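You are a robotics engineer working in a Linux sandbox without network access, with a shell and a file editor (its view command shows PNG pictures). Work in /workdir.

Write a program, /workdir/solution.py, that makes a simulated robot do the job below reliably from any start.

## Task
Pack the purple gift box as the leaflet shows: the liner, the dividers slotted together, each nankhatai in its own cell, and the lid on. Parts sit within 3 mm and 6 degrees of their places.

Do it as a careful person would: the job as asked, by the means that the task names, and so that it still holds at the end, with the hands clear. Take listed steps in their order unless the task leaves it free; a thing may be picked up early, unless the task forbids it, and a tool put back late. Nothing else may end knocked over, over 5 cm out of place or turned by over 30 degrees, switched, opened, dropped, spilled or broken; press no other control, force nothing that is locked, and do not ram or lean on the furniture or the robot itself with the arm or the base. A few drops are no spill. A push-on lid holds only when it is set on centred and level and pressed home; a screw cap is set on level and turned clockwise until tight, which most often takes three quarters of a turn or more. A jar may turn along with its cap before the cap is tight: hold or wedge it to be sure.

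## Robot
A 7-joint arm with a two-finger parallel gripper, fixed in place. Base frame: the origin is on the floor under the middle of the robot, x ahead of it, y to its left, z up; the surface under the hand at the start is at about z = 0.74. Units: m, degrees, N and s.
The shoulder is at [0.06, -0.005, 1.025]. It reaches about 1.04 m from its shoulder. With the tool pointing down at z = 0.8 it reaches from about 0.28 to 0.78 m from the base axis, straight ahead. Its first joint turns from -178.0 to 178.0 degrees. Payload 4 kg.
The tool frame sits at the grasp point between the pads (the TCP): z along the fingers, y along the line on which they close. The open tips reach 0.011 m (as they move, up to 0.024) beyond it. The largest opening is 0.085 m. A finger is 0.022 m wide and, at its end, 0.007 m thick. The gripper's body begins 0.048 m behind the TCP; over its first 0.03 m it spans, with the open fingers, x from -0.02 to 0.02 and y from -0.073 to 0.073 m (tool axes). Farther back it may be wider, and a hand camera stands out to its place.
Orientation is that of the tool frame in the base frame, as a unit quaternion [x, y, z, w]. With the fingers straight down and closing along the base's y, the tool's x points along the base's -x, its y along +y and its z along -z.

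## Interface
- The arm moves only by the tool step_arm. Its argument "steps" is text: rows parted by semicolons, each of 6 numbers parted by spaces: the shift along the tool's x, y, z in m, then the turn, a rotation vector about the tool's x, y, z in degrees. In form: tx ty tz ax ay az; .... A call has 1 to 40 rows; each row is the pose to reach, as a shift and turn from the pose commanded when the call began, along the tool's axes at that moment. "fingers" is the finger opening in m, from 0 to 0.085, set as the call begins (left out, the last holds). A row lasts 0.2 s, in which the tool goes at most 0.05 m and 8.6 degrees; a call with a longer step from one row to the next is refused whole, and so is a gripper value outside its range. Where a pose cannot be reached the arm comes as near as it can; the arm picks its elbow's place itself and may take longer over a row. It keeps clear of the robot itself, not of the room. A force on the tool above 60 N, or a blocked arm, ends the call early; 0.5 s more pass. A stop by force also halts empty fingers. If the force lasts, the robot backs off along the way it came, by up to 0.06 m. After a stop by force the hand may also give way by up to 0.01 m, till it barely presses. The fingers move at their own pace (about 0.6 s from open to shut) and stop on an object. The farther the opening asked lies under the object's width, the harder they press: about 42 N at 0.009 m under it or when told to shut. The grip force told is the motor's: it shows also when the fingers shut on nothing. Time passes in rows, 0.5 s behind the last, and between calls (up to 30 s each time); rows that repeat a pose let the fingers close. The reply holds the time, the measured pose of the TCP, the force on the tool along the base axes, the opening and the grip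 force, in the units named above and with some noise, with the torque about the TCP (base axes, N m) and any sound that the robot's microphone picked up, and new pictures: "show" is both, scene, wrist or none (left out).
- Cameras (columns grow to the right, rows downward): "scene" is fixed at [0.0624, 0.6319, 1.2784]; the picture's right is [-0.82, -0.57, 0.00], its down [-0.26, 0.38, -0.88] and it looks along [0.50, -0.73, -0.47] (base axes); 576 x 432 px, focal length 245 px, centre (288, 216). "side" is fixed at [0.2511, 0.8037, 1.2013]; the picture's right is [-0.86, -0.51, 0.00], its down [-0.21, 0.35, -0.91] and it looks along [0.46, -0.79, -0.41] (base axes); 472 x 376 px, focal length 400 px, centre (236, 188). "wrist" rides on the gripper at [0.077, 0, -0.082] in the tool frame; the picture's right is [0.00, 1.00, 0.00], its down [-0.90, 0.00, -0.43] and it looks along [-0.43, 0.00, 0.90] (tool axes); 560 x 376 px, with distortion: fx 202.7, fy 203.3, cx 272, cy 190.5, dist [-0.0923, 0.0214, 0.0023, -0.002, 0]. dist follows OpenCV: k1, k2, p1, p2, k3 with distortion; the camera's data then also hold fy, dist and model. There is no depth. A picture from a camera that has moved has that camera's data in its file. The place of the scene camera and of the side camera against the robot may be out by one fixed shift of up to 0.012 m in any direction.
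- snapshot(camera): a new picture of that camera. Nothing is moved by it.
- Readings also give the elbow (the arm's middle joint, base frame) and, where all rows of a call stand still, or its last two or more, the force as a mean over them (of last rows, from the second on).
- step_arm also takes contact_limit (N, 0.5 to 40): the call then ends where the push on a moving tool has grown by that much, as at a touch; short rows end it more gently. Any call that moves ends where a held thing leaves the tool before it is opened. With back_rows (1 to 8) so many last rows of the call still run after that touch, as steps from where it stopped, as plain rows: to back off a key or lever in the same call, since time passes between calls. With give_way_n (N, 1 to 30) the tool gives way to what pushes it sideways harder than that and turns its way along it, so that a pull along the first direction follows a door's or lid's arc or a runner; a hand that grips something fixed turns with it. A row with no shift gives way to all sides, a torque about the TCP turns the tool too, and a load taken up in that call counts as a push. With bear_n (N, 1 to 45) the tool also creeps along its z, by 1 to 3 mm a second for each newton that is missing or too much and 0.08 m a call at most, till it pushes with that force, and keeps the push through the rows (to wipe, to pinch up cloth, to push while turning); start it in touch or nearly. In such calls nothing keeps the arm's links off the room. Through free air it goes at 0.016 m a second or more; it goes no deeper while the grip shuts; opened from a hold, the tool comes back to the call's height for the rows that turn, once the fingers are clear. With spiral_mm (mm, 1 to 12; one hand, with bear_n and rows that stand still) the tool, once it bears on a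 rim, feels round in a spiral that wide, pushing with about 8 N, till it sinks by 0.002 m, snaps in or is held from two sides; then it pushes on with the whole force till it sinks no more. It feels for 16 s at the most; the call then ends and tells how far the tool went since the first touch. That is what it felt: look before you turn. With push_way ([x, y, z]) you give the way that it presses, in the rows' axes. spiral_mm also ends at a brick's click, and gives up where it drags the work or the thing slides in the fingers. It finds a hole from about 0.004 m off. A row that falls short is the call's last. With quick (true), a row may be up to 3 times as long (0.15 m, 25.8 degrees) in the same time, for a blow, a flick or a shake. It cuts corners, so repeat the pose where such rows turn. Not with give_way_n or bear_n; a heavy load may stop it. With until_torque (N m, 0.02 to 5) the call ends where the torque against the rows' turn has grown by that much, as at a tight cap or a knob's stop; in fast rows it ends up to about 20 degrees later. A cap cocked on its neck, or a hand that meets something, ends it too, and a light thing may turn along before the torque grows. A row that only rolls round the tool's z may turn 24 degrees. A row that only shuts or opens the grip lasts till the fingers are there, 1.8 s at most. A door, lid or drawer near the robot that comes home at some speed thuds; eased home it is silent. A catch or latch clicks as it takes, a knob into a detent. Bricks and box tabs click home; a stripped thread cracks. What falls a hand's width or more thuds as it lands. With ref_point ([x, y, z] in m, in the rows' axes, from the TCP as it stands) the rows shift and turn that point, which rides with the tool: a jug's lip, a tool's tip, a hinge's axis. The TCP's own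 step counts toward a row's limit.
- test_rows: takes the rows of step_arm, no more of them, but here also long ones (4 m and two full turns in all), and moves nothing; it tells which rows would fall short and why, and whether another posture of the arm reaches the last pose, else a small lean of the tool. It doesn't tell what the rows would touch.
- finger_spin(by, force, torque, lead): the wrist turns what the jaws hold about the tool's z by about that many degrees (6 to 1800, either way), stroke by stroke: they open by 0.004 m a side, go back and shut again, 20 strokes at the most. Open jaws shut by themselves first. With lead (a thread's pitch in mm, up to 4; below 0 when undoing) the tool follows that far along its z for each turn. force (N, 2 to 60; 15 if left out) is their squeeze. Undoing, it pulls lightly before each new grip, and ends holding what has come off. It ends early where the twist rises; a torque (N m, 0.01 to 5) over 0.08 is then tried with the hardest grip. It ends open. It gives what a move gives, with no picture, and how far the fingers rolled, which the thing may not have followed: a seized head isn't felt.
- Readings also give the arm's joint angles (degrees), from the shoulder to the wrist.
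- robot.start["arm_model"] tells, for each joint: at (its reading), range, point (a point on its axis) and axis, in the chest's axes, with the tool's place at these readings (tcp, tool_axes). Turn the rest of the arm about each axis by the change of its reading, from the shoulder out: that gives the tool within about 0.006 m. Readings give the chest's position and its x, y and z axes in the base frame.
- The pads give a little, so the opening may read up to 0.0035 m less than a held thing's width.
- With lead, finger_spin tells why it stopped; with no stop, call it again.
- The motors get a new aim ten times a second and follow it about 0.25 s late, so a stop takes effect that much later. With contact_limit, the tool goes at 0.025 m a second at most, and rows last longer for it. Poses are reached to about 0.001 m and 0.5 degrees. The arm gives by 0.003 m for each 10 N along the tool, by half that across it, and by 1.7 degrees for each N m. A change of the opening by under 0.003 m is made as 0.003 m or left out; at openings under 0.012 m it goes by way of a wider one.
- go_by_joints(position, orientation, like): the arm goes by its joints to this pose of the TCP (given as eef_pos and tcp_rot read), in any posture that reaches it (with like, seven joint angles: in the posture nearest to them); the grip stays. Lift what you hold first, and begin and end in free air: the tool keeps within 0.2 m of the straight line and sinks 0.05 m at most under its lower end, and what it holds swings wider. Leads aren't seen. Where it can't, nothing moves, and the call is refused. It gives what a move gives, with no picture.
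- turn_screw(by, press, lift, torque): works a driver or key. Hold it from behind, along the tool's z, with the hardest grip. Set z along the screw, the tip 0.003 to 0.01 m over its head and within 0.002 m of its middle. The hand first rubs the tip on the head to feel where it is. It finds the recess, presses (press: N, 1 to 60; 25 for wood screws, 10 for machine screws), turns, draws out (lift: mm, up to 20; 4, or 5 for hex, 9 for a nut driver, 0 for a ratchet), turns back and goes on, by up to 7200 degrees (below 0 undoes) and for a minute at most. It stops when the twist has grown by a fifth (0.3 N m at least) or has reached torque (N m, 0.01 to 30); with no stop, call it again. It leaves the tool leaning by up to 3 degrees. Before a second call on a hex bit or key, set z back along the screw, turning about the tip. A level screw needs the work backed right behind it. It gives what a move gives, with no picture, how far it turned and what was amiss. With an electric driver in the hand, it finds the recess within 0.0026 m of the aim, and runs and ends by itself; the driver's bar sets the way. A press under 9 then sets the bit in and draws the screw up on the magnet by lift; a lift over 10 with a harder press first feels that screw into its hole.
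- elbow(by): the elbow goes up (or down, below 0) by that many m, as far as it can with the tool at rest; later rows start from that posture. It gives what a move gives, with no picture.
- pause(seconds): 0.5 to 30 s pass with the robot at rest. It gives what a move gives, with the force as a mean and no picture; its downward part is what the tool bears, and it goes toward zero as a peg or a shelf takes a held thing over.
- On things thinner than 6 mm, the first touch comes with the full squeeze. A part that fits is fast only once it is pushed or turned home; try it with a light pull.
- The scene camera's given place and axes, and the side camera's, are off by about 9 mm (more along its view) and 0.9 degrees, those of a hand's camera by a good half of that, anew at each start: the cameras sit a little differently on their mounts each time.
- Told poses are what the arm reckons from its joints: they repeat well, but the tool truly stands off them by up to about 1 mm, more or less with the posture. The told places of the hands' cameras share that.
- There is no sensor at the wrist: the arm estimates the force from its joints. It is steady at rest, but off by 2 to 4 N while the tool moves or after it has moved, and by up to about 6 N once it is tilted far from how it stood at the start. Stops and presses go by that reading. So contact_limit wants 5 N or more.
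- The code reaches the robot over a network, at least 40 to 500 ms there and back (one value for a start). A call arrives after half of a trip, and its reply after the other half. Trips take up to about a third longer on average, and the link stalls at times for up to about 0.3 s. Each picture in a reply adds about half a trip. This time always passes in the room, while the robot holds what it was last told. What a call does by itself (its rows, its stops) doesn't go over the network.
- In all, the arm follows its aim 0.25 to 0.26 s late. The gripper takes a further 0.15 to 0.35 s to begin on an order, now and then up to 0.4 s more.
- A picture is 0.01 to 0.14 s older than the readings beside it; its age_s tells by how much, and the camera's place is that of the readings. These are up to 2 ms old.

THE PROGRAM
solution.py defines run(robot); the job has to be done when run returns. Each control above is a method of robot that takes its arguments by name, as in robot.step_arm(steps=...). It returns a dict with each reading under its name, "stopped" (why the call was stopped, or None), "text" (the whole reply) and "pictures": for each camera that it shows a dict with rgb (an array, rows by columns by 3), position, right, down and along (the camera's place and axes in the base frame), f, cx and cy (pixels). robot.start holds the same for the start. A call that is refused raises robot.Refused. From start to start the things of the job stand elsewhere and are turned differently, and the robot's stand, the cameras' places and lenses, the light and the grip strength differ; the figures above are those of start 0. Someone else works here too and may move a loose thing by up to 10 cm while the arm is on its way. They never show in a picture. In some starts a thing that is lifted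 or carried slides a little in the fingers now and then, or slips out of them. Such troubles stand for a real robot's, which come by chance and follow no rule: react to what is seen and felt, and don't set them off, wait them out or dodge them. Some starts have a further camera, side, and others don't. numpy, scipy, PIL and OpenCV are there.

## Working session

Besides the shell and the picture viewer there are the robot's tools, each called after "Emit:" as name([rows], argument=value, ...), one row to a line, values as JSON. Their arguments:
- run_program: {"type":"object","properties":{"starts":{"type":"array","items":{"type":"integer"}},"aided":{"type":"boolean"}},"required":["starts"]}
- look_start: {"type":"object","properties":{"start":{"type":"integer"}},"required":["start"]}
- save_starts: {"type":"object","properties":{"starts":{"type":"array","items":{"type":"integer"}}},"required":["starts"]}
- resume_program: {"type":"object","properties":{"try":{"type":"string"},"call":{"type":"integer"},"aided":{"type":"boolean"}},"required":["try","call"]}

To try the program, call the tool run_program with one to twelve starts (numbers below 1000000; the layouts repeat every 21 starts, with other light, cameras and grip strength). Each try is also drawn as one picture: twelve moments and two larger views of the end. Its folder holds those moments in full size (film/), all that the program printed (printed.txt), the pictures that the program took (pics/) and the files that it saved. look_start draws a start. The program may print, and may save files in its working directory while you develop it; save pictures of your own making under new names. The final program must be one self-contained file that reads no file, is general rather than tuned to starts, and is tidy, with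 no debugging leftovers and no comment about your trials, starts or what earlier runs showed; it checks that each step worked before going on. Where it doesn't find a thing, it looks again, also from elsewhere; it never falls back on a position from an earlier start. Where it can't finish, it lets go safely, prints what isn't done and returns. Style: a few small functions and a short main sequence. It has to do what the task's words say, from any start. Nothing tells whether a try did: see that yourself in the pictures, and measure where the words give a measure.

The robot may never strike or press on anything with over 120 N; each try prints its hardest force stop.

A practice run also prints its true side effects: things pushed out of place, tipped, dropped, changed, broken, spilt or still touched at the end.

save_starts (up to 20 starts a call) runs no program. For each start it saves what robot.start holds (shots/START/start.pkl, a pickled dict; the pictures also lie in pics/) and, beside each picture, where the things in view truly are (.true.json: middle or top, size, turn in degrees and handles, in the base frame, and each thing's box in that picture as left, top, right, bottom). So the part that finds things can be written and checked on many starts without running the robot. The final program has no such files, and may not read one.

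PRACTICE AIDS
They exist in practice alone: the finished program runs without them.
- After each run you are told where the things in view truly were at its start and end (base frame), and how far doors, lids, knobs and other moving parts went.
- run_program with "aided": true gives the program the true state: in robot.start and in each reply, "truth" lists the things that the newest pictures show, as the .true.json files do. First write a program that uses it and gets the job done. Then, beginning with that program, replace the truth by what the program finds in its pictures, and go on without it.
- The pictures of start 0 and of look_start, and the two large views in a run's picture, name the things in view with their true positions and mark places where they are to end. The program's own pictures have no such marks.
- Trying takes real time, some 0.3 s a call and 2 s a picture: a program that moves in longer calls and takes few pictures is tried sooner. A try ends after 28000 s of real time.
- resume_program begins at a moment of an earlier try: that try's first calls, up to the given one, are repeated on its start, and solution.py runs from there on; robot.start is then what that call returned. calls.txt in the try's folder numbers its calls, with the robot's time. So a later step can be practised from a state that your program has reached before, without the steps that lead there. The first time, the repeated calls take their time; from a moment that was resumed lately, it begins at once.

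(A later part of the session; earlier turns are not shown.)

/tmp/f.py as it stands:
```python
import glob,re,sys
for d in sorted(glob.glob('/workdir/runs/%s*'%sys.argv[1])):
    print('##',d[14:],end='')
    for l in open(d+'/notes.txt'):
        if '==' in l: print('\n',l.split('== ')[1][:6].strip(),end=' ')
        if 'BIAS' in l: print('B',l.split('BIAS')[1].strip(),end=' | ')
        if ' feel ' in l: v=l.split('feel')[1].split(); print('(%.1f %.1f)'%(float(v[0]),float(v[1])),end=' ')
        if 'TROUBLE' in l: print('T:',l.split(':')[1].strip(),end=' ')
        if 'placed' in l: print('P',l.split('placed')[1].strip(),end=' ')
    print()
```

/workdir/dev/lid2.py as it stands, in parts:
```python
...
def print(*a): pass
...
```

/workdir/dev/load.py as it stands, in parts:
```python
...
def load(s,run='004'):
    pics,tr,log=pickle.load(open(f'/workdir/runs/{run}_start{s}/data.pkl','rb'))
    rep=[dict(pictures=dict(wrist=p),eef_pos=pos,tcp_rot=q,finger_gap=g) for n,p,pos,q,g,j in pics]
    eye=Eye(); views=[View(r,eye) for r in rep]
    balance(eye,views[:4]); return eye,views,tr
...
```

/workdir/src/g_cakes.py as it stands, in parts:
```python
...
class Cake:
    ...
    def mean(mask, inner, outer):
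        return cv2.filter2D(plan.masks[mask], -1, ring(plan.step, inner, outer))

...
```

Emit:
run_program(starts=[322,334,335,336,337,338,340,341,342,344,345,347])

```text
start 322: the program ran to its end; ended at 637 s after 347 calls; force stops 0; side effects: none; picture: runs/062_start322/film.png
truly, at the start (base frame, m): gift box middle [0.632, -0.064, 0.748], turned -92.0 degrees; gold liner middle [0.483, -0.337, 0.752], turned -94.0 degrees; long divider middle [0.509, -0.068, 0.755], turned -87.0 degrees; long divider middle [0.483, -0.07, 0.755], turned -87.0 degrees; short divider middle [0.457, -0.071, 0.755], turned -87.0 degrees; short divider middle [0.431, -0.072, 0.755], turned -87.0 degrees; short divider middle [0.405, -0.074, 0.755], turned -87.0 degrees; pistachio nankhatai middle [0.545, 0.369, 0.754], turned -90.0 degrees; pistachio nankhatai middle [0.614, 0.28, 0.758], turned -179.0 degrees; pistachio nankhatai middle [0.892, 0.351, 0.754], turned -147.0 degrees; pistachio nankhatai middle [0.564, 0.466, 0.754], turned -132.0 degrees; rose nankhatai middle [0.389, 0.285, 0.754], turned -50.0 degrees; rose nankhatai middle [0.552, 0.21, 0.758], turned -90.0 degrees; rose nankhatai middle [0.49, 0.219, 0.758], turned 177.0 degrees; rose nankhatai middle [0.679, 0.234, 0.758], turned 28.0 degrees; cocoa nankhatai middle [0.494, 0.147, 0.758], turned -96.0 degrees
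truly, at the end (base frame, m): gift box middle [0.632, -0.064, 0.748], turned -93.0 degrees; gold liner middle [0.633, -0.064, 0.756], turned -93.0 degrees; long divider middle [0.659, -0.065, 0.753], turned -93.0 degrees; long divider middle [0.607, -0.062, 0.753], turned -93.0 degrees; short divider middle [0.633, -0.064, 0.753], turned -3.0 degrees; short divider middle [0.63, -0.115, 0.753], turned -3.0 degrees; short divider middle [0.635, -0.012, 0.753], turned -3.0 degrees; pistachio nankhatai middle [0.577, -0.14, 0.758], turned -143.0 degrees; pistachio nankhatai middle [0.584, 0.016, 0.758], turned 149.0 degrees; pistachio nankhatai middle [0.689, 0.01, 0.758], turned -127.0 degrees; pistachio nankhatai middle [0.682, -0.145, 0.758], turned 169.0 degrees; rose nankhatai middle [0.684, -0.093, 0.758], turned -95.0 degrees; rose nankhatai middle [0.629, -0.142, 0.758], turned -132.0 degrees; rose nankhatai middle [0.583, -0.035, 0.758], turned 145.0 degrees; rose nankhatai middle [0.636, 0.015, 0.758], turned 81.0 degrees; cocoa nankhatai middle [0.58, -0.087, 0.758], turned -119.0 degrees

start 334: the program ran to its end; ended at 657 s after 346 calls; force stops 0; side effects: none; picture: runs/062_start334/film.png
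truly, at the start (base frame, m): gift box middle [0.658, -0.17, 0.748], turned -93.0 degrees; gold liner middle [0.454, -0.404, 0.752], turned -92.0 degrees; long divider middle [0.506, -0.148, 0.755], turned -90.0 degrees; long divider middle [0.48, -0.148, 0.755], turned -90.0 degrees; short divider middle [0.454, -0.148, 0.755], turned -90.0 degrees; short divider middle [0.428, -0.148, 0.755], turned -90.0 degrees; short divider middle [0.402, -0.148, 0.755], turned -90.0 degrees; pistachio nankhatai middle [0.383, 0.202, 0.754], turned 39.0 degrees; pistachio nankhatai middle [0.669, 0.197, 0.758], turned 162.0 degrees; pistachio nankhatai middle [0.405, 0.044, 0.754], turned -13.0 degrees; pistachio nankhatai middle [0.404, 0.111, 0.754], turned -166.0 degrees; rose nankhatai middle [0.608, 0.166, 0.758], turned -87.0 degrees; rose nankhatai middle [0.552, 0.11, 0.758], turned -90.0 degrees; rose nankhatai middle [0.62, 0.11, 0.758], turned -90.0 degrees; rose nankhatai middle [0.688, 0.11, 0.758], turned -90.0 degrees; cocoa nankhatai middle [0.569, 0.334, 0.754], turned -26.0 degrees
truly, at the end (base frame, m): gift box middle [0.658, -0.17, 0.748], turned -93.0 degrees; gold liner middle [0.658, -0.17, 0.756], turned -93.0 degrees; long divider middle [0.684, -0.172, 0.753], turned -93.0 degrees; long divider middle [0.632, -0.17, 0.753], turned -93.0 degrees; short divider middle [0.658, -0.17, 0.753], turned -3.0 degrees; short divider middle [0.655, -0.223, 0.753], turned -3.0 degrees; short divider middle [0.661, -0.119, 0.753], turned -3.0 degrees; pistachio nankhatai middle [0.705, -0.251, 0.758], turned -9.0 degrees; pistachio nankhatai middle [0.714, -0.096, 0.758], turned 114.0 degrees; pistachio nankhatai middle [0.602, -0.245, 0.758], turned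 -64.0 degrees; pistachio nankhatai middle [0.61, -0.09, 0.758], turned 171.0 degrees; rose nankhatai middle [0.662, -0.093, 0.758], turned -105.0 degrees; rose nankhatai middle [0.607, -0.141, 0.758], turned -104.0 degrees; rose nankhatai middle [0.653, -0.249, 0.758], turned 120.0 degrees; rose nankhatai middle [0.708, -0.199, 0.758], turned -106.0 degrees; cocoa nankhatai middle [0.656, -0.197, 0.758], turned -107.0 degrees

start 335: the program ran to its end; ended at 683 s after 347 calls; force stops 0; side effects: none; picture: runs/062_start335/film.png
truly, at the start (base frame, m): gift box middle [0.688, -0.147, 0.748], turned -87.0 degrees; gold liner middle [0.513, -0.425, 0.752], turned -95.0 degrees; long divider middle [0.556, -0.171, 0.755], turned -85.0 degrees; long divider middle [0.531, -0.173, 0.755], turned -85.0 degrees; short divider middle [0.505, -0.175, 0.755], turned -85.0 degrees; short divider middle [0.479, -0.178, 0.755], turned -85.0 degrees; short divider middle [0.453, -0.18, 0.755], turned -85.0 degrees; pistachio nankhatai middle [0.581, 0.276, 0.754], turned -30.0 degrees; pistachio nankhatai middle [0.647, 0.192, 0.758], turned -57.0 degrees; pistachio nankhatai middle [0.437, 0.187, 0.754], turned -42.0 degrees; pistachio nankhatai middle [0.738, 0.18, 0.758], turned -90.0 degrees; rose nankhatai middle [0.528, 0.15, 0.758], turned -55.0 degrees; rose nankhatai middle [0.602, 0.11, 0.758], turned -90.0 degrees; rose nankhatai middle [0.918, 0.181, 0.754], turned -35.0 degrees; rose nankhatai middle [0.738, 0.11, 0.758], turned -90.0 degrees; cocoa nankhatai middle [0.534, 0.04, 0.758], turned -90.0 degrees
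truly, at the end (base frame, m): gift box middle [0.688, -0.147, 0.748], turned -87.0 degrees; gold liner middle [0.689, -0.147, 0.756], turned -87.0 degrees; long divider middle [0.714, -0.145, 0.753], turned -87.0 degrees; long divider middle [0.663, -0.148, 0.753], turned -87.0 degrees; short divider middle [0.688, -0.146, 0.753], turned 3.0 degrees; short divider middle [0.691, -0.199, 0.753], turned 3.0 degrees; short divider middle [0.686, -0.094, 0.753], turned 3.0 degrees; pistachio nankhatai middle [0.632, -0.07, 0.758], turned -67.0 degrees; pistachio nankhatai middle [0.745, -0.221, 0.758], turned -105.0 degrees; pistachio nankhatai middle [0.64, -0.227, 0.758], turned -97.0 degrees; pistachio nankhatai middle [0.736, -0.066, 0.758], turned -115.0 degrees; rose nankhatai middle [0.635, -0.123, 0.758], turned -73.0 degrees; rose nankhatai middle [0.694, -0.225, 0.758], turned -173.0 degrees; rose nankhatai middle [0.743, -0.17, 0.758], turned -45.0 degrees; rose nankhatai middle [0.684, -0.069, 0.758], turned -174.0 degrees; cocoa nankhatai middle [0.69, -0.173, 0.758], turned -139.0 degrees

start 336: the program ran to its end; ended at 706 s after 369 calls; force stops 0; side effects: none; picture: runs/062_start336/film.png
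truly, at the start (base frame, m): gift box middle [0.728, -0.001, 0.748], turned -85.0 degrees; gold liner middle [0.55, -0.29, 0.752], turned -87.0 degrees; long divider middle [0.608, -0.007, 0.755], turned -90.0 degrees; long divider middle [0.582, -0.007, 0.755], turned -90.0 degrees; short divider middle [0.556, -0.007, 0.755], turned -90.0 degrees; short divider middle [0.53, -0.006, 0.755], turned -90.0 degrees; short divider middle [0.504, -0.006, 0.755], turned -90.0 degrees; pistachio nankhatai middle [0.98, 0.367, 0.754], turned 56.0 degrees; pistachio nankhatai middle [0.677, 0.327, 0.758], turned 120.0 degrees; pistachio nankhatai middle [0.761, 0.335, 0.758], turned -176.0 degrees; pistachio nankhatai middle [0.639, 0.432, 0.754], turned -171.0 degrees; rose nankhatai middle [0.584, 0.26, 0.758], turned -90.0 degrees; rose nankhatai middle [0.652, 0.26, 0.758], turned -90.0 degrees; rose nankhatai middle [0.728, 0.173, 0.758], turned -35.0 degrees; rose nankhatai middle [0.889, 0.313, 0.754], turned -59.0 degrees; cocoa nankhatai middle [0.58, 0.334, 0.758], turned 20.0 degrees
truly, at the end (base frame, m): gift box middle [0.728, -0.001, 0.748], turned -85.0 degrees; gold liner middle [0.729, -0.001, 0.756], turned -85.0 degrees; long divider middle [0.755, 0.001, 0.753], turned 95.0 degrees; long divider middle [0.703, -0.003, 0.753], turned 95.0 degrees; short divider middle [0.729, 0.0, 0.753], turned 5.0 degrees; short divider middle [0.733, -0.053, 0.753], turned -175.0 degrees; short divider middle [0.725, 0.051, 0.753], turned 5.0 degrees; pistachio nankhatai middle [0.775, 0.083, 0.758], turned 83.0 degrees; pistachio nankhatai middle [0.684, -0.082, 0.758], turned 82.0 degrees; pistachio nankhatai middle [0.787, -0.074, 0.758], turned 118.0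 degrees; pistachio nankhatai middle [0.671, 0.074, 0.758], turned 156.0 degrees; rose nankhatai middle [0.736, -0.078, 0.758], turned -129.0 degrees; rose nankhatai middle [0.722, 0.077, 0.758], turned -110.0 degrees; rose nankhatai middle [0.783, -0.022, 0.758], turned -46.0 degrees; rose nankhatai middle [0.675, 0.021, 0.758], turned -29.0 degrees; cocoa nankhatai middle [0.727, 0.025, 0.758], turned -52.0 degrees

start 337: the program ran to its end; ended at 785 s after 374 calls; force stops 0; side effects: none; picture: runs/062_start337/film.png
truly, at the start (base frame, m): gift box middle [0.742, -0.01, 0.748], turned -81.0 degrees; gold liner middle [0.576, -0.283, 0.752], turned -89.0 degrees; long divider middle [0.606, 0.002, 0.755], turned -90.0 degrees; long divider middle [0.58, 0.002, 0.755], turned -90.0 degrees; short divider middle [0.554, 0.002, 0.755], turned -90.0 degrees; short divider middle [0.528, 0.002, 0.755], turned -90.0 degrees; short divider middle [0.502, 0.002, 0.755], turned -90.0 degrees; pistachio nankhatai middle [0.588, 0.302, 0.758], turned 26.0 degrees; pistachio nankhatai middle [0.652, 0.33, 0.758], turned -90.0 degrees; pistachio nankhatai middle [0.635, 0.454, 0.754], turned -15.0 degrees; pistachio nankhatai middle [0.783, 0.317, 0.758], turned 29.0 degrees; rose nankhatai middle [0.488, 0.28, 0.754], turned 90.0 degrees; rose nankhatai middle [0.652, 0.26, 0.758], turned -90.0 degrees; rose nankhatai middle [0.756, 0.245, 0.758], turned -3.0 degrees; rose nankhatai middle [0.562, 0.402, 0.754], turned 148.0 degrees; cocoa nankhatai middle [0.509, 0.189, 0.754], turned 163.0 degrees
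truly, at the end (base frame, m): gift box middle [0.743, -0.01, 0.748], turned -81.0 degrees; gold liner middle [0.742, -0.01, 0.756], turned -81.0 degrees; long divider middle [0.768, -0.006, 0.753], turned -81.0 degrees; long divider middle [0.717, -0.014, 0.753], turned 99.0 degrees; short divider middle [0.742, -0.01, 0.753], turned -171.0 degrees; short divider middle [0.75, -0.062, 0.753], turned -171.0 degrees; short divider middle [0.734, 0.041, 0.753], turned -171.0 degrees; pistachio nankhatai middle [0.703, -0.095, 0.758], turned -11.0 degrees; pistachio nankhatai middle [0.68, 0.06, 0.758], turned -113.0 degrees; pistachio nankhatai middle [0.805, -0.079, 0.758], turned -93.0 degrees; pistachio nankhatai middle [0.782, 0.076, 0.758], turned 59.0 degrees; rose nankhatai middle [0.687, 0.008, 0.758], turned 64.0 degrees; rose nankhatai middle [0.754, -0.086, 0.758], turned -121.0 degrees; rose nankhatai middle [0.797, -0.028, 0.758], turned -14.0 degrees; rose nankhatai middle [0.73, 0.068, 0.758], turned 116.0 degrees; cocoa nankhatai middle [0.694, -0.043, 0.758], turned 150.0 degrees

start 338: the program ran to its end; ended at 722 s after 341 calls; force stops 0; side effects: none; picture: runs/062_start338/film.png
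truly, at the start (base frame, m): gift box middle [0.634, 0.21, 0.748], turned -47.0 degrees; gold liner middle [0.724, -0.12, 0.752], turned -41.0 degrees; long divider middle [0.517, 0.126, 0.755], turned -46.0 degrees; long divider middle [0.498, 0.108, 0.755], turned -46.0 degrees; short divider middle [0.479, 0.09, 0.755], turned -46.0 degrees; short divider middle [0.461, 0.072, 0.755], turned -46.0 degrees; short divider middle [0.442, 0.053, 0.755], turned -46.0 degrees; pistachio nankhatai middle [0.243, 0.466, 0.754], turned -84.0 degrees; pistachio nankhatai middle [0.499, 0.525, 0.754], turned -54.0 degrees; pistachio nankhatai middle [0.28, 0.311, 0.758], turned 81.0 degrees; pistachio nankhatai middle [0.546, 0.369, 0.758], turned -10.0 degrees; rose nankhatai middle [0.335, 0.279, 0.758], turned -45.0 degrees; rose nankhatai middle [0.383, 0.327, 0.758], turned -45.0 degrees; rose nankhatai middle [0.473, 0.415, 0.758], turned -170.0 degrees; rose nankhatai middle [0.356, 0.397, 0.758], turned 3.0 degrees; cocoa nankhatai middle [0.26, 0.21, 0.754], turned -155.0 degrees
truly, at the end (base frame, m): gift box middle [0.634, 0.21, 0.748], turned -47.0 degrees; gold liner middle [0.634, 0.21, 0.756], turned -47.0 degrees; long divider middle [0.654, 0.227, 0.753], turned -48.0 degrees; long divider middle [0.615, 0.192, 0.753], turned -48.0 degrees; short divider middle [0.634, 0.21, 0.753], turned 43.0 degrees; short divider middle [0.669, 0.171, 0.753], turned 42.0 degrees; short divider middle [0.599, 0.248, 0.753], turned 42.0 degrees; pistachio nankhatai middle [0.542, 0.233, 0.758], turned -123.0 degrees; pistachio nankhatai middle [0.62, 0.303, 0.758], turned -74.0 degrees; pistachio nankhatai middle [0.649, 0.118, 0.758], turned 79.0 degrees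; pistachio nankhatai middle [0.725, 0.188, 0.758], turned -36.0 degrees; rose nankhatai middle [0.578, 0.195, 0.758], turned -48.0 degrees; rose nankhatai middle [0.687, 0.153, 0.758], turned -138.0 degrees; rose nankhatai middle [0.69, 0.227, 0.758], turned 175.0 degrees; rose nankhatai middle [0.582, 0.268, 0.758], turned -23.0 degrees; cocoa nankhatai middle [0.613, 0.156, 0.758], turned -159.0 degrees

start 340: the program ran to its end; ended at 676 s after 357 calls; force stops 0; side effects: none; picture: runs/062_start340/film.png
truly, at the start (base frame, m): gift box middle [0.647, -0.092, 0.748], turned -95.0 degrees; gold liner middle [0.455, -0.398, 0.752], turned -88.0 degrees; long divider middle [0.503, -0.093, 0.755], turned -89.0 degrees; long divider middle [0.477, -0.093, 0.755], turned -89.0 degrees; short divider middle [0.451, -0.093, 0.755], turned -89.0 degrees; short divider middle [0.425, -0.094, 0.755], turned -89.0 degrees; short divider middle [0.399, -0.094, 0.755], turned -89.0 degrees; pistachio nankhatai middle [0.388, 0.09, 0.754], turned -96.0 degrees; pistachio nankhatai middle [0.491, 0.192, 0.758], turned -67.0 degrees; pistachio nankhatai middle [0.474, 0.292, 0.754], turned -31.0 degrees; pistachio nankhatai middle [0.675, 0.237, 0.758], turned -76.0 degrees; rose nankhatai middle [0.415, 0.194, 0.754], turned 169.0 degrees; rose nankhatai middle [0.552, 0.16, 0.758], turned -90.0 degrees; rose nankhatai middle [0.54, 0.36, 0.754], turned 99.0 degrees; rose nankhatai middle [0.877, 0.29, 0.754], turned -49.0 degrees; cocoa nankhatai middle [0.48, 0.11, 0.758], turned -4.0 degrees
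truly, at the end (base frame, m): gift box middle [0.646, -0.092, 0.748], turned -96.0 degrees; gold liner middle [0.646, -0.092, 0.756], turned -96.0 degrees; long divider middle [0.672, -0.094, 0.753], turned -96.0 degrees; long divider middle [0.621, -0.089, 0.753], turned -96.0 degrees; short divider middle [0.647, -0.091, 0.753], turned -6.0 degrees; short divider middle [0.641, -0.143, 0.753], turned -6.0 degrees; short divider middle [0.652, -0.039, 0.753], turned -6.0 degrees; pistachio nankhatai middle [0.587, -0.164, 0.758], turned -133.0 degrees; pistachio nankhatai middle [0.602, -0.008, 0.758], turned -98.0 degrees; pistachio nankhatai middle [0.689, -0.175, 0.758], turned -89.0 degrees; pistachio nankhatai middle [0.707, -0.019, 0.758], turned -105.0 degrees; rose nankhatai middle [0.598, -0.06, 0.758], turned 134.0 degrees; rose nankhatai middle [0.638, -0.169, 0.758], turned -129.0 degrees; rose nankhatai middle [0.654, -0.014, 0.758], turned 54.0 degrees; rose nankhatai middle [0.696, -0.123, 0.758], turned -90.0 degrees; cocoa nankhatai middle [0.593, -0.112, 0.758], turned -25.0 degrees

start 341: the program ran to its end; ended at 635 s after 344 calls; force stops 0; side effects: none; picture: runs/062_start341/film.png
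truly, at the start (base frame, m): gift box middle [0.702, -0.114, 0.748], turned -86.0 degrees; gold liner middle [0.507, -0.356, 0.752], turned -86.0 degrees; long divider middle [0.556, -0.098, 0.755], turned -90.0 degrees; long divider middle [0.53, -0.098, 0.755], turned -90.0 degrees; short divider middle [0.504, -0.098, 0.755], turned -90.0 degrees; short divider middle [0.478, -0.098, 0.755], turned -90.0 degrees; short divider middle [0.452, -0.098, 0.755], turned -90.0 degrees; pistachio nankhatai middle [0.434, 0.166, 0.754], turned -154.0 degrees; pistachio nankhatai middle [0.606, 0.072, 0.758], turned 66.0 degrees; pistachio nankhatai middle [0.644, 0.227, 0.758], turned -114.0 degrees; pistachio nankhatai middle [0.748, 0.108, 0.758], turned 71.0 degrees; rose nankhatai middle [0.917, 0.191, 0.754], turned -18.0 degrees; rose nankhatai middle [0.602, 0.16, 0.758], turned -90.0 degrees; rose nankhatai middle [0.53, 0.222, 0.758], turned 71.0 degrees; rose nankhatai middle [0.436, 0.08, 0.754], turned 88.0 degrees; cocoa nankhatai middle [0.534, 0.09, 0.758], turned -90.0 degrees
truly, at the end (base frame, m): gift box middle [0.702, -0.114, 0.748], turned -86.0 degrees; gold liner middle [0.702, -0.113, 0.756], turned -86.0 degrees; long divider middle [0.728, -0.111, 0.753], turned -86.0 degrees; long divider middle [0.676, -0.115, 0.753], turned -86.0 degrees; short divider middle [0.702, -0.113, 0.753], turned 4.0 degrees; short divider middle [0.706, -0.165, 0.753], turned 4.0 degrees; short divider middle [0.699, -0.061, 0.753], turned 4.0 degrees; pistachio nankhatai middle [0.656, -0.194, 0.758], turned 171.0 degrees; pistachio nankhatai middle [0.644, -0.039, 0.758], turned 46.0 degrees; pistachio nankhatai middle [0.759, -0.187, 0.758], turned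 -162.0 degrees; pistachio nankhatai middle [0.749, -0.031, 0.758], turned 36.0 degrees; rose nankhatai middle [0.698, -0.036, 0.758], turned -47.0 degrees; rose nankhatai middle [0.708, -0.19, 0.758], turned 168.0 degrees; rose nankhatai middle [0.755, -0.136, 0.758], turned 49.0 degrees; rose nankhatai middle [0.649, -0.091, 0.758], turned 81.0 degrees; cocoa nankhatai middle [0.652, -0.143, 0.758], turned -97.0 degrees

start 342: the program ran to its end; ended at 652 s after 354 calls; force stops 0; side effects: none; picture: runs/062_start342/film.png
truly, at the start (base frame, m): gift box middle [0.689, -0.064, 0.748], turned -100.0 degrees; gold liner middle [0.52, -0.328, 0.752], turned -82.0 degrees; long divider middle [0.554, -0.031, 0.755], turned -89.0 degrees; long divider middle [0.528, -0.032, 0.755], turned -89.0 degrees; short divider middle [0.502, -0.032, 0.755], turned -89.0 degrees; short divider middle [0.476, -0.033, 0.755], turned -89.0 degrees; short divider middle [0.45, -0.033, 0.755], turned -89.0 degrees; pistachio nankhatai middle [0.596, 0.42, 0.754], turned 90.0 degrees; pistachio nankhatai middle [0.43, 0.189, 0.754], turned -116.0 degrees; pistachio nankhatai middle [0.635, 0.275, 0.758], turned 71.0 degrees; pistachio nankhatai middle [0.926, 0.267, 0.754], turned 113.0 degrees; rose nankhatai middle [0.52, 0.172, 0.758], turned 6.0 degrees; rose nankhatai middle [0.602, 0.21, 0.758], turned -90.0 degrees; rose nankhatai middle [0.67, 0.21, 0.758], turned -90.0 degrees; rose nankhatai middle [0.456, 0.323, 0.754], turned -133.0 degrees; cocoa nankhatai middle [0.74, 0.251, 0.758], turned 12.0 degrees
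truly, at the end (base frame, m): gift box middle [0.689, -0.064, 0.748], turned -100.0 degrees; gold liner middle [0.689, -0.064, 0.756], turned -100.0 degrees; long divider middle [0.715, -0.068, 0.753], turned 80.0 degrees; long divider middle [0.664, -0.059, 0.753], turned 80.0 degrees; short divider middle [0.69, -0.064, 0.753], turned -9.0 degrees; short divider middle [0.681, -0.115, 0.753], turned -10.0 degrees; short divider middle [0.698, -0.012, 0.753], turned -9.0 degrees; pistachio nankhatai middle [0.728, -0.149, 0.758], turned 45.0 degrees; pistachio nankhatai middle [0.625, -0.132, 0.758], turned -156.0 degrees; pistachio nankhatai middle [0.651, 0.02, 0.758], turned 50.0 degrees; pistachio nankhatai middle [0.754, 0.004, 0.758], turned 170.0 degrees; rose nankhatai middle [0.643, -0.029, 0.758], turned -23.0 degrees; rose nankhatai middle [0.703, 0.013, 0.758], turned -120.0 degrees; rose nankhatai middle [0.736, -0.098, 0.758], turned -118.0 degrees; rose nankhatai middle [0.676, -0.141, 0.758], turned 179.0 degrees; cocoa nankhatai middle [0.745, -0.047, 0.758], turned -21.0 degrees

start 344: the program ran to its end; ended at 749 s after 350 calls; force stops 0; side effects: none; picture: runs/062_start344/film.png
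truly, at the start (base frame, m): gift box middle [0.691, -0.154, 0.748], turned -83.0 degrees; gold liner middle [0.513, -0.448, 0.752], turned -87.0 degrees; long divider middle [0.552, -0.144, 0.755], turned -87.0 degrees; long divider middle [0.526, -0.145, 0.755], turned -87.0 degrees; short divider middle [0.501, -0.147, 0.755], turned -87.0 degrees; short divider middle [0.475, -0.148, 0.755], turned -87.0 degrees; short divider middle [0.449, -0.15, 0.755], turned -87.0 degrees; pistachio nankhatai middle [0.534, 0.18, 0.758], turned -90.0 degrees; pistachio nankhatai middle [0.618, 0.323, 0.754], turned 177.0 degrees; pistachio nankhatai middle [0.555, 0.032, 0.758], turned -40.0 degrees; pistachio nankhatai middle [0.738, 0.18, 0.758], turned -90.0 degrees; rose nankhatai middle [0.448, 0.012, 0.754], turned -72.0 degrees; rose nankhatai middle [0.602, 0.11, 0.758], turned -90.0 degrees; rose nankhatai middle [0.908, 0.255, 0.754], turned 3.0 degrees; rose nankhatai middle [0.669, 0.186, 0.758], turned 51.0 degrees; cocoa nankhatai middle [0.54, 0.29, 0.754], turned -19.0 degrees
truly, at the end (base frame, m): gift box middle [0.691, -0.154, 0.748], turned -83.0 degrees; gold liner middle [0.691, -0.154, 0.756], turned -83.0 degrees; long divider middle [0.717, -0.151, 0.753], turned -83.0 degrees; long divider middle [0.665, -0.157, 0.753], turned -83.0 degrees; short divider middle [0.691, -0.154, 0.753], turned 7.0 degrees; short divider middle [0.697, -0.205, 0.753], turned 7.0 degrees; short divider middle [0.684, -0.102, 0.753], turned 7.0 degrees; pistachio nankhatai middle [0.631, -0.083, 0.758], turned -119.0 degrees; pistachio nankhatai middle [0.752, -0.225, 0.758], turned 108.0 degrees; pistachio nankhatai middle [0.649, -0.238, 0.758], turned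 -68.0 degrees; pistachio nankhatai middle [0.734, -0.071, 0.758], turned -111.0 degrees; rose nankhatai middle [0.637, -0.135, 0.758], turned -69.0 degrees; rose nankhatai middle [0.7, -0.232, 0.758], turned 176.0 degrees; rose nankhatai middle [0.746, -0.174, 0.758], turned -19.0 degrees; rose nankhatai middle [0.682, -0.077, 0.758], turned 25.0 degrees; cocoa nankhatai middle [0.694, -0.181, 0.758], turned -89.0 degrees

start 345: the program ran to its end; ended at 739 s after 389 calls; force stops 0; side effects: none; picture: runs/062_start345/film.png
truly, at the start (base frame, m): gift box middle [0.621, 0.487, 0.748], turned 3.0 degrees; gold liner middle [0.869, 0.324, 0.752], turned 5.0 degrees; long divider middle [0.612, 0.353, 0.755], turned -5.0 degrees; long divider middle [0.61, 0.327, 0.755], turned -5.0 degrees; short divider middle [0.608, 0.301, 0.755], turned -5.0 degrees; short divider middle [0.606, 0.275, 0.755], turned -5.0 degrees; short divider middle [0.604, 0.249, 0.755], turned -5.0 degrees; pistachio nankhatai middle [0.245, 0.252, 0.754], turned -133.0 degrees; pistachio nankhatai middle [0.229, 0.673, 0.754], turned 73.0 degrees; pistachio nankhatai middle [0.312, 0.269, 0.754], turned -179.0 degrees; pistachio nankhatai middle [0.063, 0.417, 0.754], turned -168.0 degrees; rose nankhatai middle [0.34, 0.334, 0.758], turned 0.0 degrees; rose nankhatai middle [0.34, 0.402, 0.758], turned 0.0 degrees; rose nankhatai middle [0.41, 0.475, 0.758], turned 136.0 degrees; rose nankhatai middle [0.186, 0.427, 0.754], turned 94.0 degrees; cocoa nankhatai middle [0.26, 0.495, 0.758], turned 70.0 degrees
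truly, at the end (base frame, m): gift box middle [0.621, 0.488, 0.748], turned 3.0 degrees; gold liner middle [0.622, 0.488, 0.756], turned 3.0 degrees; long divider middle [0.622, 0.462, 0.753], turned 3.0 degrees; long divider middle [0.62, 0.514, 0.753], turned 3.0 degrees; short divider middle [0.621, 0.488, 0.753], turned 93.0 degrees; short divider middle [0.569, 0.485, 0.753], turned 93.0 degrees; short divider middle [0.674, 0.49, 0.753], turned 93.0 degrees; pistachio nankhatai middle [0.541, 0.535, 0.758], turned -97.0 degrees; pistachio nankhatai middle [0.547, 0.432, 0.758], turned 44.0 degrees; pistachio nankhatai middle [0.697, 0.544, 0.758], turned 127.0 degrees; pistachio nankhatai middle [0.702, 0.439, 0.758], turned 134.0 degrees; rose nankhatai middle [0.645, 0.541, 0.758], turned 11.0 degrees; rose nankhatai middle [0.7, 0.492, 0.758], turned -23.0 degrees; rose nankhatai middle [0.599, 0.434, 0.758], turned 173.0 degrees; rose nankhatai middle [0.544, 0.484, 0.758], turned 38.0 degrees; cocoa nankhatai middle [0.648, 0.49, 0.758], turned 34.0 degrees

start 347: the program ran to its end; ended at 636 s after 360 calls; force stops 0; side effects: none; picture: runs/062_start347/film.png
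truly, at the start (base frame, m): gift box middle [0.744, -0.145, 0.748], turned -90.0 degrees; gold liner middle [0.573, -0.435, 0.752], turned -92.0 degrees; long divider middle [0.605, -0.158, 0.755], turned -82.0 degrees; long divider middle [0.579, -0.162, 0.755], turned -82.0 degrees; short divider middle [0.553, -0.165, 0.755], turned -82.0 degrees; short divider middle [0.527, -0.169, 0.755], turned -82.0 degrees; short divider middle [0.502, -0.173, 0.755], turned -82.0 degrees; pistachio nankhatai middle [0.643, 0.294, 0.754], turned -71.0 degrees; pistachio nankhatai middle [0.575, 0.042, 0.758], turned -175.0 degrees; pistachio nankhatai middle [0.981, 0.194, 0.754], turned 159.0 degrees; pistachio nankhatai middle [0.745, 0.182, 0.758], turned 93.0 degrees; rose nankhatai middle [0.492, 0.032, 0.754], turned -100.0 degrees; rose nankhatai middle [0.652, 0.11, 0.758], turned -90.0 degrees; rose nankhatai middle [0.72, 0.11, 0.758], turned -90.0 degrees; rose nankhatai middle [0.587, 0.134, 0.758], turned -79.0 degrees; cocoa nankhatai middle [0.49, 0.143, 0.754], turned 56.0 degrees
truly, at the end (base frame, m): gift box middle [0.744, -0.145, 0.748], turned -90.0 degrees; gold liner middle [0.744, -0.145, 0.756], turned -90.0 degrees; long divider middle [0.77, -0.145, 0.753], turned -90.0 degrees; long divider middle [0.718, -0.145, 0.753], turned -90.0 degrees; short divider middle [0.744, -0.145, 0.753], turned 0.0 degrees; short divider middle [0.744, -0.197, 0.753], turned 0.0 degrees; short divider middle [0.743, -0.093, 0.753], turned 0.0 degrees; pistachio nankhatai middle [0.692, -0.067, 0.758], turned -100.0 degrees; pistachio nankhatai middle [0.692, -0.222, 0.758], turned 164.0 degrees; pistachio nankhatai middle [0.797, -0.066, 0.758], turned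 -171.0 degrees; pistachio nankhatai middle [0.796, -0.223, 0.758], turned 35.0 degrees; rose nankhatai middle [0.692, -0.12, 0.758], turned -118.0 degrees; rose nankhatai middle [0.745, -0.066, 0.758], turned -102.0 degrees; rose nankhatai middle [0.796, -0.171, 0.758], turned -132.0 degrees; rose nankhatai middle [0.743, -0.223, 0.758], turned -111.0 degrees; cocoa nankhatai middle [0.692, -0.171, 0.758], turned 35.0 degrees
```

```bash
cd /workdir; for d in runs/062*; do echo "$d: $(grep -cE 'TROUBLE' $d/notes.txt) | $(grep -E 'Stopped|Not done|END' $d/notes.txt | tr '\n' ' ') | $(grep 'true?' $d/notes.txt | tail -1 | cut -c1-100) $(grep TROUBLE $d/notes.txt | cut -d' ' -f3- | tr '\n' ';')"; done; python3 /tmp/f.py 062 | grep -E '\) \(' ; cat dev/final.sh; dev/final.sh; awk 'length>120' solution.py; python3 /tmp/unused.py; wc solution.py; grep -n 'print(' solution.py; ls runs/062_start347 runs/062_start347/film
```

```text
runs/062_start322: 0 | [347] END  | [345]    true? 1.00 [-0.132 -0.268  0.516] [ 0.164 -0.105  0.322] 
runs/062_start334: 0 | [346] END  | [344]    true? 1.00 [-0.093 -0.319  0.459] [ 0.033  0.015 -0.132] 
runs/062_start335: 0 | [347] END  | [345]    true? 1.00 [ 0.946 -1.038  0.709] [-0.126  0.026 -0.026] 
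runs/062_start336: 1 | [369] END  | [367]    true? 1.00 [-0.168 -1.248  0.84 ] [-0.092  0.135  0.034] rose nankhatai in row 2, column 1: it is no longer where it was;
runs/062_start337: 1 | [374] END  | [372]    true? 1.00 [ 0.247 -0.56   0.469] [ 0.023 -0.09   0.237] long divider: it slipped out of the fingers;
runs/062_start338: 0 | [341] END  | [339]    true? 1.00 [ 0.47  -1.052  0.593] [-0.075 -0.084  0.068] 
runs/062_start340: 0 | [357] END  | [355]    true? 1.00 [-0.272 -0.89   0.623] [ 0.034 -0.1   -0.321] 
runs/062_start341: 0 | [344] END  | [342]    true? 1.00 [ 0.638 -1.194  0.782] [-0.037 -0.042 -0.169] 
runs/062_start342: 0 | [354] END  | [352]    true? 1.00 [-0.515 -1.226  0.558] [0.124 0.108 0.158] 
runs/062_start344: 0 | [350] END  | [348]    true? 1.00 [-0.426 -1.048  1.146] [-0.09   0.093 -0.134] 
runs/062_start345: 1 | [389] END  | [387]    true? 1.00 [0.609 1.073 0.708] [-0.053 -0.057 -0.046] short divider: it slipped out of the fingers;
runs/062_start347: 0 | [360] END  | [358]    true? 1.00 [ 0.566 -1.486  0.832] [-0.044  0.051 -0.156] 
#!/bin/bash
# final.sh: solution.py without the development lines
cd /workdir; cat src/*.py | grep -v '#D$' > solution.py; python3 -m py_compile solution.py
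long find_edge 37
long insert 30
def run
arg refuge held 930
arg aside held 933
arg aside held 964
arg put bench 991
arg put T 991
 1742 10757 83465 solution.py
1701:                print(f'Not done: the {self.name} does not sit in the middle of its cell.')
1724:            print(f'The {step.name} needs another go: {trouble}.')
1739:        print(f'Stopped, as {trouble}. Not done:', '; '.join(step.name for step in steps))
runs/062_start347:
calls.txt
film
film.png
fits.pkl
log.pkl
notes.txt
pics
printed.txt
solution.py

runs/062_start347/film:
00_0s.png
01_31s.png
02_62s.png
03_98s.png
04_124s.png
05_162s.png
06_203s.png
07_254s.png
08_318s.png
09_439s.png
10_541s.png
11_636s.png
```

```bash
cd /workdir; ls runs/062_start335/pics | head -12; python3 - <<'E'
import cv2,glob,numpy as np
f=sorted(glob.glob('runs/062_start335/pics/*wrist.png'))
ims=[cv2.imread(x) for x in (f[2],f[5],f[-4],f[-1])]
cv2.imwrite('v/a.png',cv2.resize(np.vstack([np.hstack(ims[:2]),np.hstack(ims[2:])]),None,fx=1.4,fy=1.4,interpolation=cv2.INTER_CUBIC))
E
```

```text
000_scene.json
000_scene.png
000_side.json
000_side.png
000_wrist.json
000_wrist.png
003_wrist.json
003_wrist.png
004_wrist.json
004_wrist.png
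005_wrist.json
005_wrist.png
```

View /workdir/v/a.png

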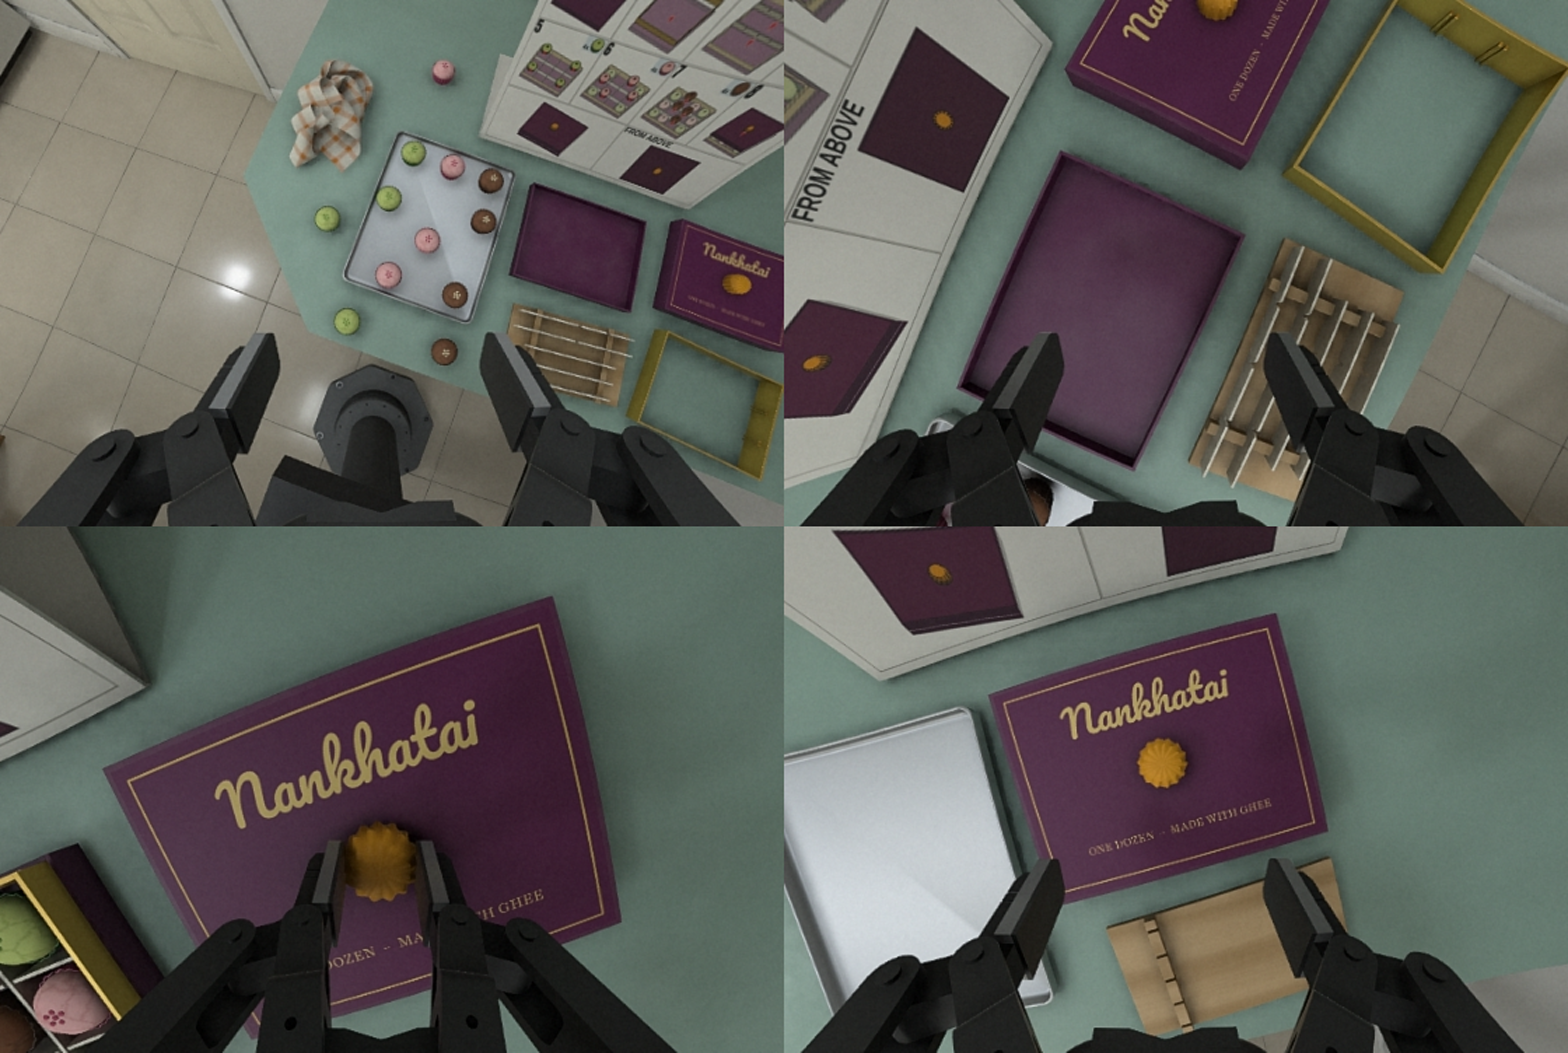

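```bash
cd /workdir; python3 - <<'E'
import cv2,glob,json,numpy as np
def leaf(run, T):
    out=[]
    for f in sorted(glob.glob(run+'/pics/*wrist.png')):
        j=json.load(open(f[:-3]+'json'))
        yaw=np.radians(T[2]); X=np.array([np.cos(yaw),np.sin(yaw),0]); Y=np.array([-np.sin(yaw),np.cos(yaw),0])
        S=0.5*Y+0.866*np.array([0,0,1]); o=np.array([T[0],T[1],0.74])
        u,v=np.meshgrid(np.arange(-0.214,0.214,0.0004),np.arange(0.2,0.07,-0.0004))
        P=o+u[...,None]*X+v[...,None]*S-np.array(j['position'])
        x,y,z=P@np.array(j['right']),P@np.array(j['down']),P@np.array(j['along'])
        if z.min()<0.02: continue
        x,y=x/z,y/z; k1,k2,p1,p2,k3=j['dist']; r=x*x+y*y; s=1+r*(k1+r*k2)
        U,V=j['cx']+j['f']*x*s,j['cy']+j['fy']*y*s
        ok=((U>0)&(U<560)&(V>0)&(V<376)).mean()
        out.append((ok*np.abs(np.diff(U,axis=1)*np.diff(V,axis=0,prepend=V[:1])[:,1:]).mean()**.3*ok,f,cv2.remap(cv2.imread(f),U.astype('f4'),V.astype('f4'),cv2.INTER_CUBIC)))
    out.sort(key=lambda o:-o[0]); print([o[:2] for o in out[:3]])
    return np.vstack([o[2] for o in out[:3]])
import re
l=[x for x in open('runs/062_start335/notes.txt') if 'leaflet' in x][0]; print(l)
v=[float(x) for x in re.findall(r'-?\d+\.?\d*',l)]
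cv2.imwrite('v/a.png',leaf('runs/062_start335',(v[2],v[3],v[5])))
E
```

```text
[10] leaflet 0.8333333333333334 [ 0.832 -0.132  0.74 ] -87.04948115098495 151.64746

[(np.float64(1.8381010517781686), 'runs/062_start335/pics/288_wrist.png'), (np.float64(0.6625726964831126), 'runs/062_start335/pics/277_wrist.png'), (np.float64(0.4625633883660804), 'runs/062_start335/pics/007_wrist.png')]
```

View /workdir/v/a.png

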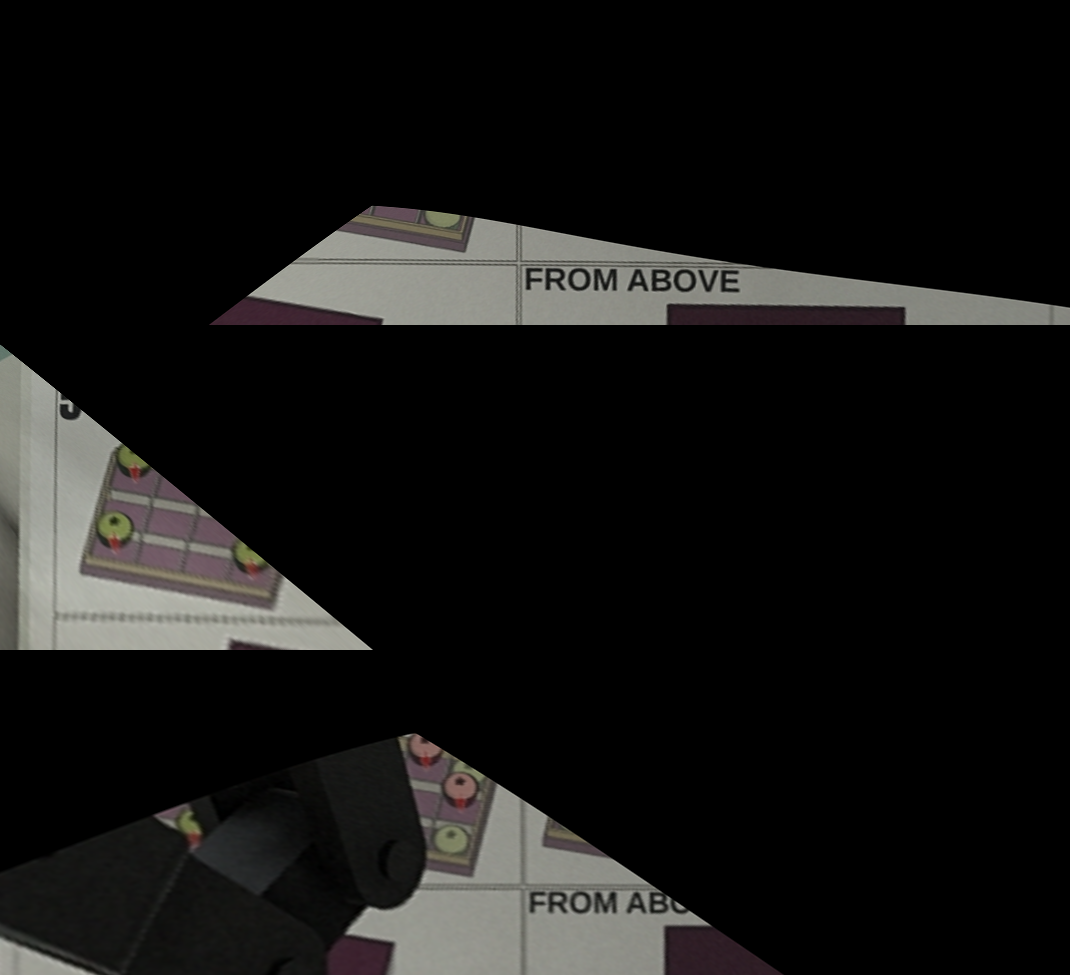

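```bash
cd /workdir; python3 - <<'E'
import cv2,json,numpy as np
T=(0.832,-0.132,-87.05); out=[]
for n in ('004','005'):
    f='runs/062_start335/pics/%s_wrist.png'%n
    j=json.load(open(f[:-3]+'json'))
    yaw=np.radians(T[2]); X=np.array([np.cos(yaw),np.sin(yaw),0]); Y=np.array([-np.sin(yaw),np.cos(yaw),0])
    S=0.5*Y+0.866*np.array([0,0,1]); o=np.array([T[0],T[1],0.74])
    u,v=np.meshgrid(np.arange(-0.214,0.214,0.0004),np.arange(0.2,0.08,-0.0004))
    P=o+u[...,None]*X+v[...,None]*S-np.array(j['position'])
    x,y,z=P@np.array(j['right']),P@np.array(j['down']),P@np.array(j['along'])
    x,y=x/z,y/z; k1,k2,p1,p2,k3=j['dist']; r=x*x+y*y; s=1+r*(k1+r*k2)
    out.append(cv2.remap(cv2.imread(f),(j['cx']+j['f']*x*s).astype('f4'),(j['cy']+j['fy']*y*s).astype('f4'),cv2.INTER_CUBIC))
cv2.imwrite('v/a.png',cv2.convertScaleAbs(np.vstack(out),alpha=1.4))
E
```

```text
(no output)
```

View /workdir/v/a.png

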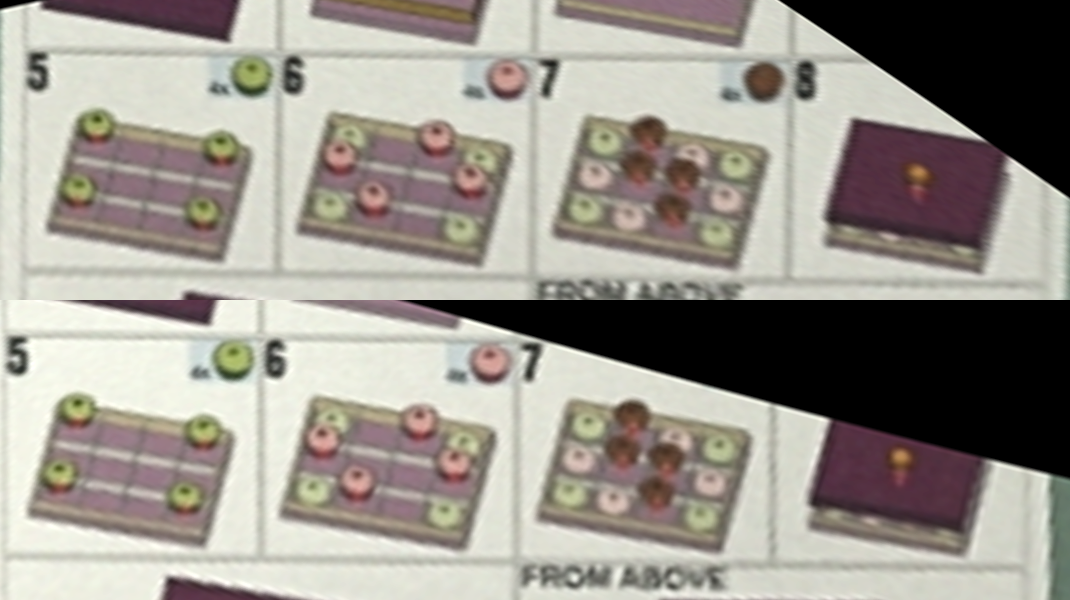

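```bash
cd /workdir; dev/final.sh; md5sum solution.py; grep -nE '#D|open\(|pickle|truth|import ' solution.py; ls runs | sed 's/.*start//' | sort -un | awk '$1>=209 && $1<=300' | tr '\n' ' '; ls shots | awk '$1>=209 && $1<=300'
```

```text
e9ed9864810d4b059ea23e2f8f7ea04b  solution.py
2:from contextlib import suppress
3:from functools import cache
4:from itertools import product
6:import cv2
7:import numpy as np
8:from scipy.ndimage import gaussian_filter1d, map_coordinates
9:from scipy.optimize import least_squares
10:from scipy.spatial.transform import Rotation
```

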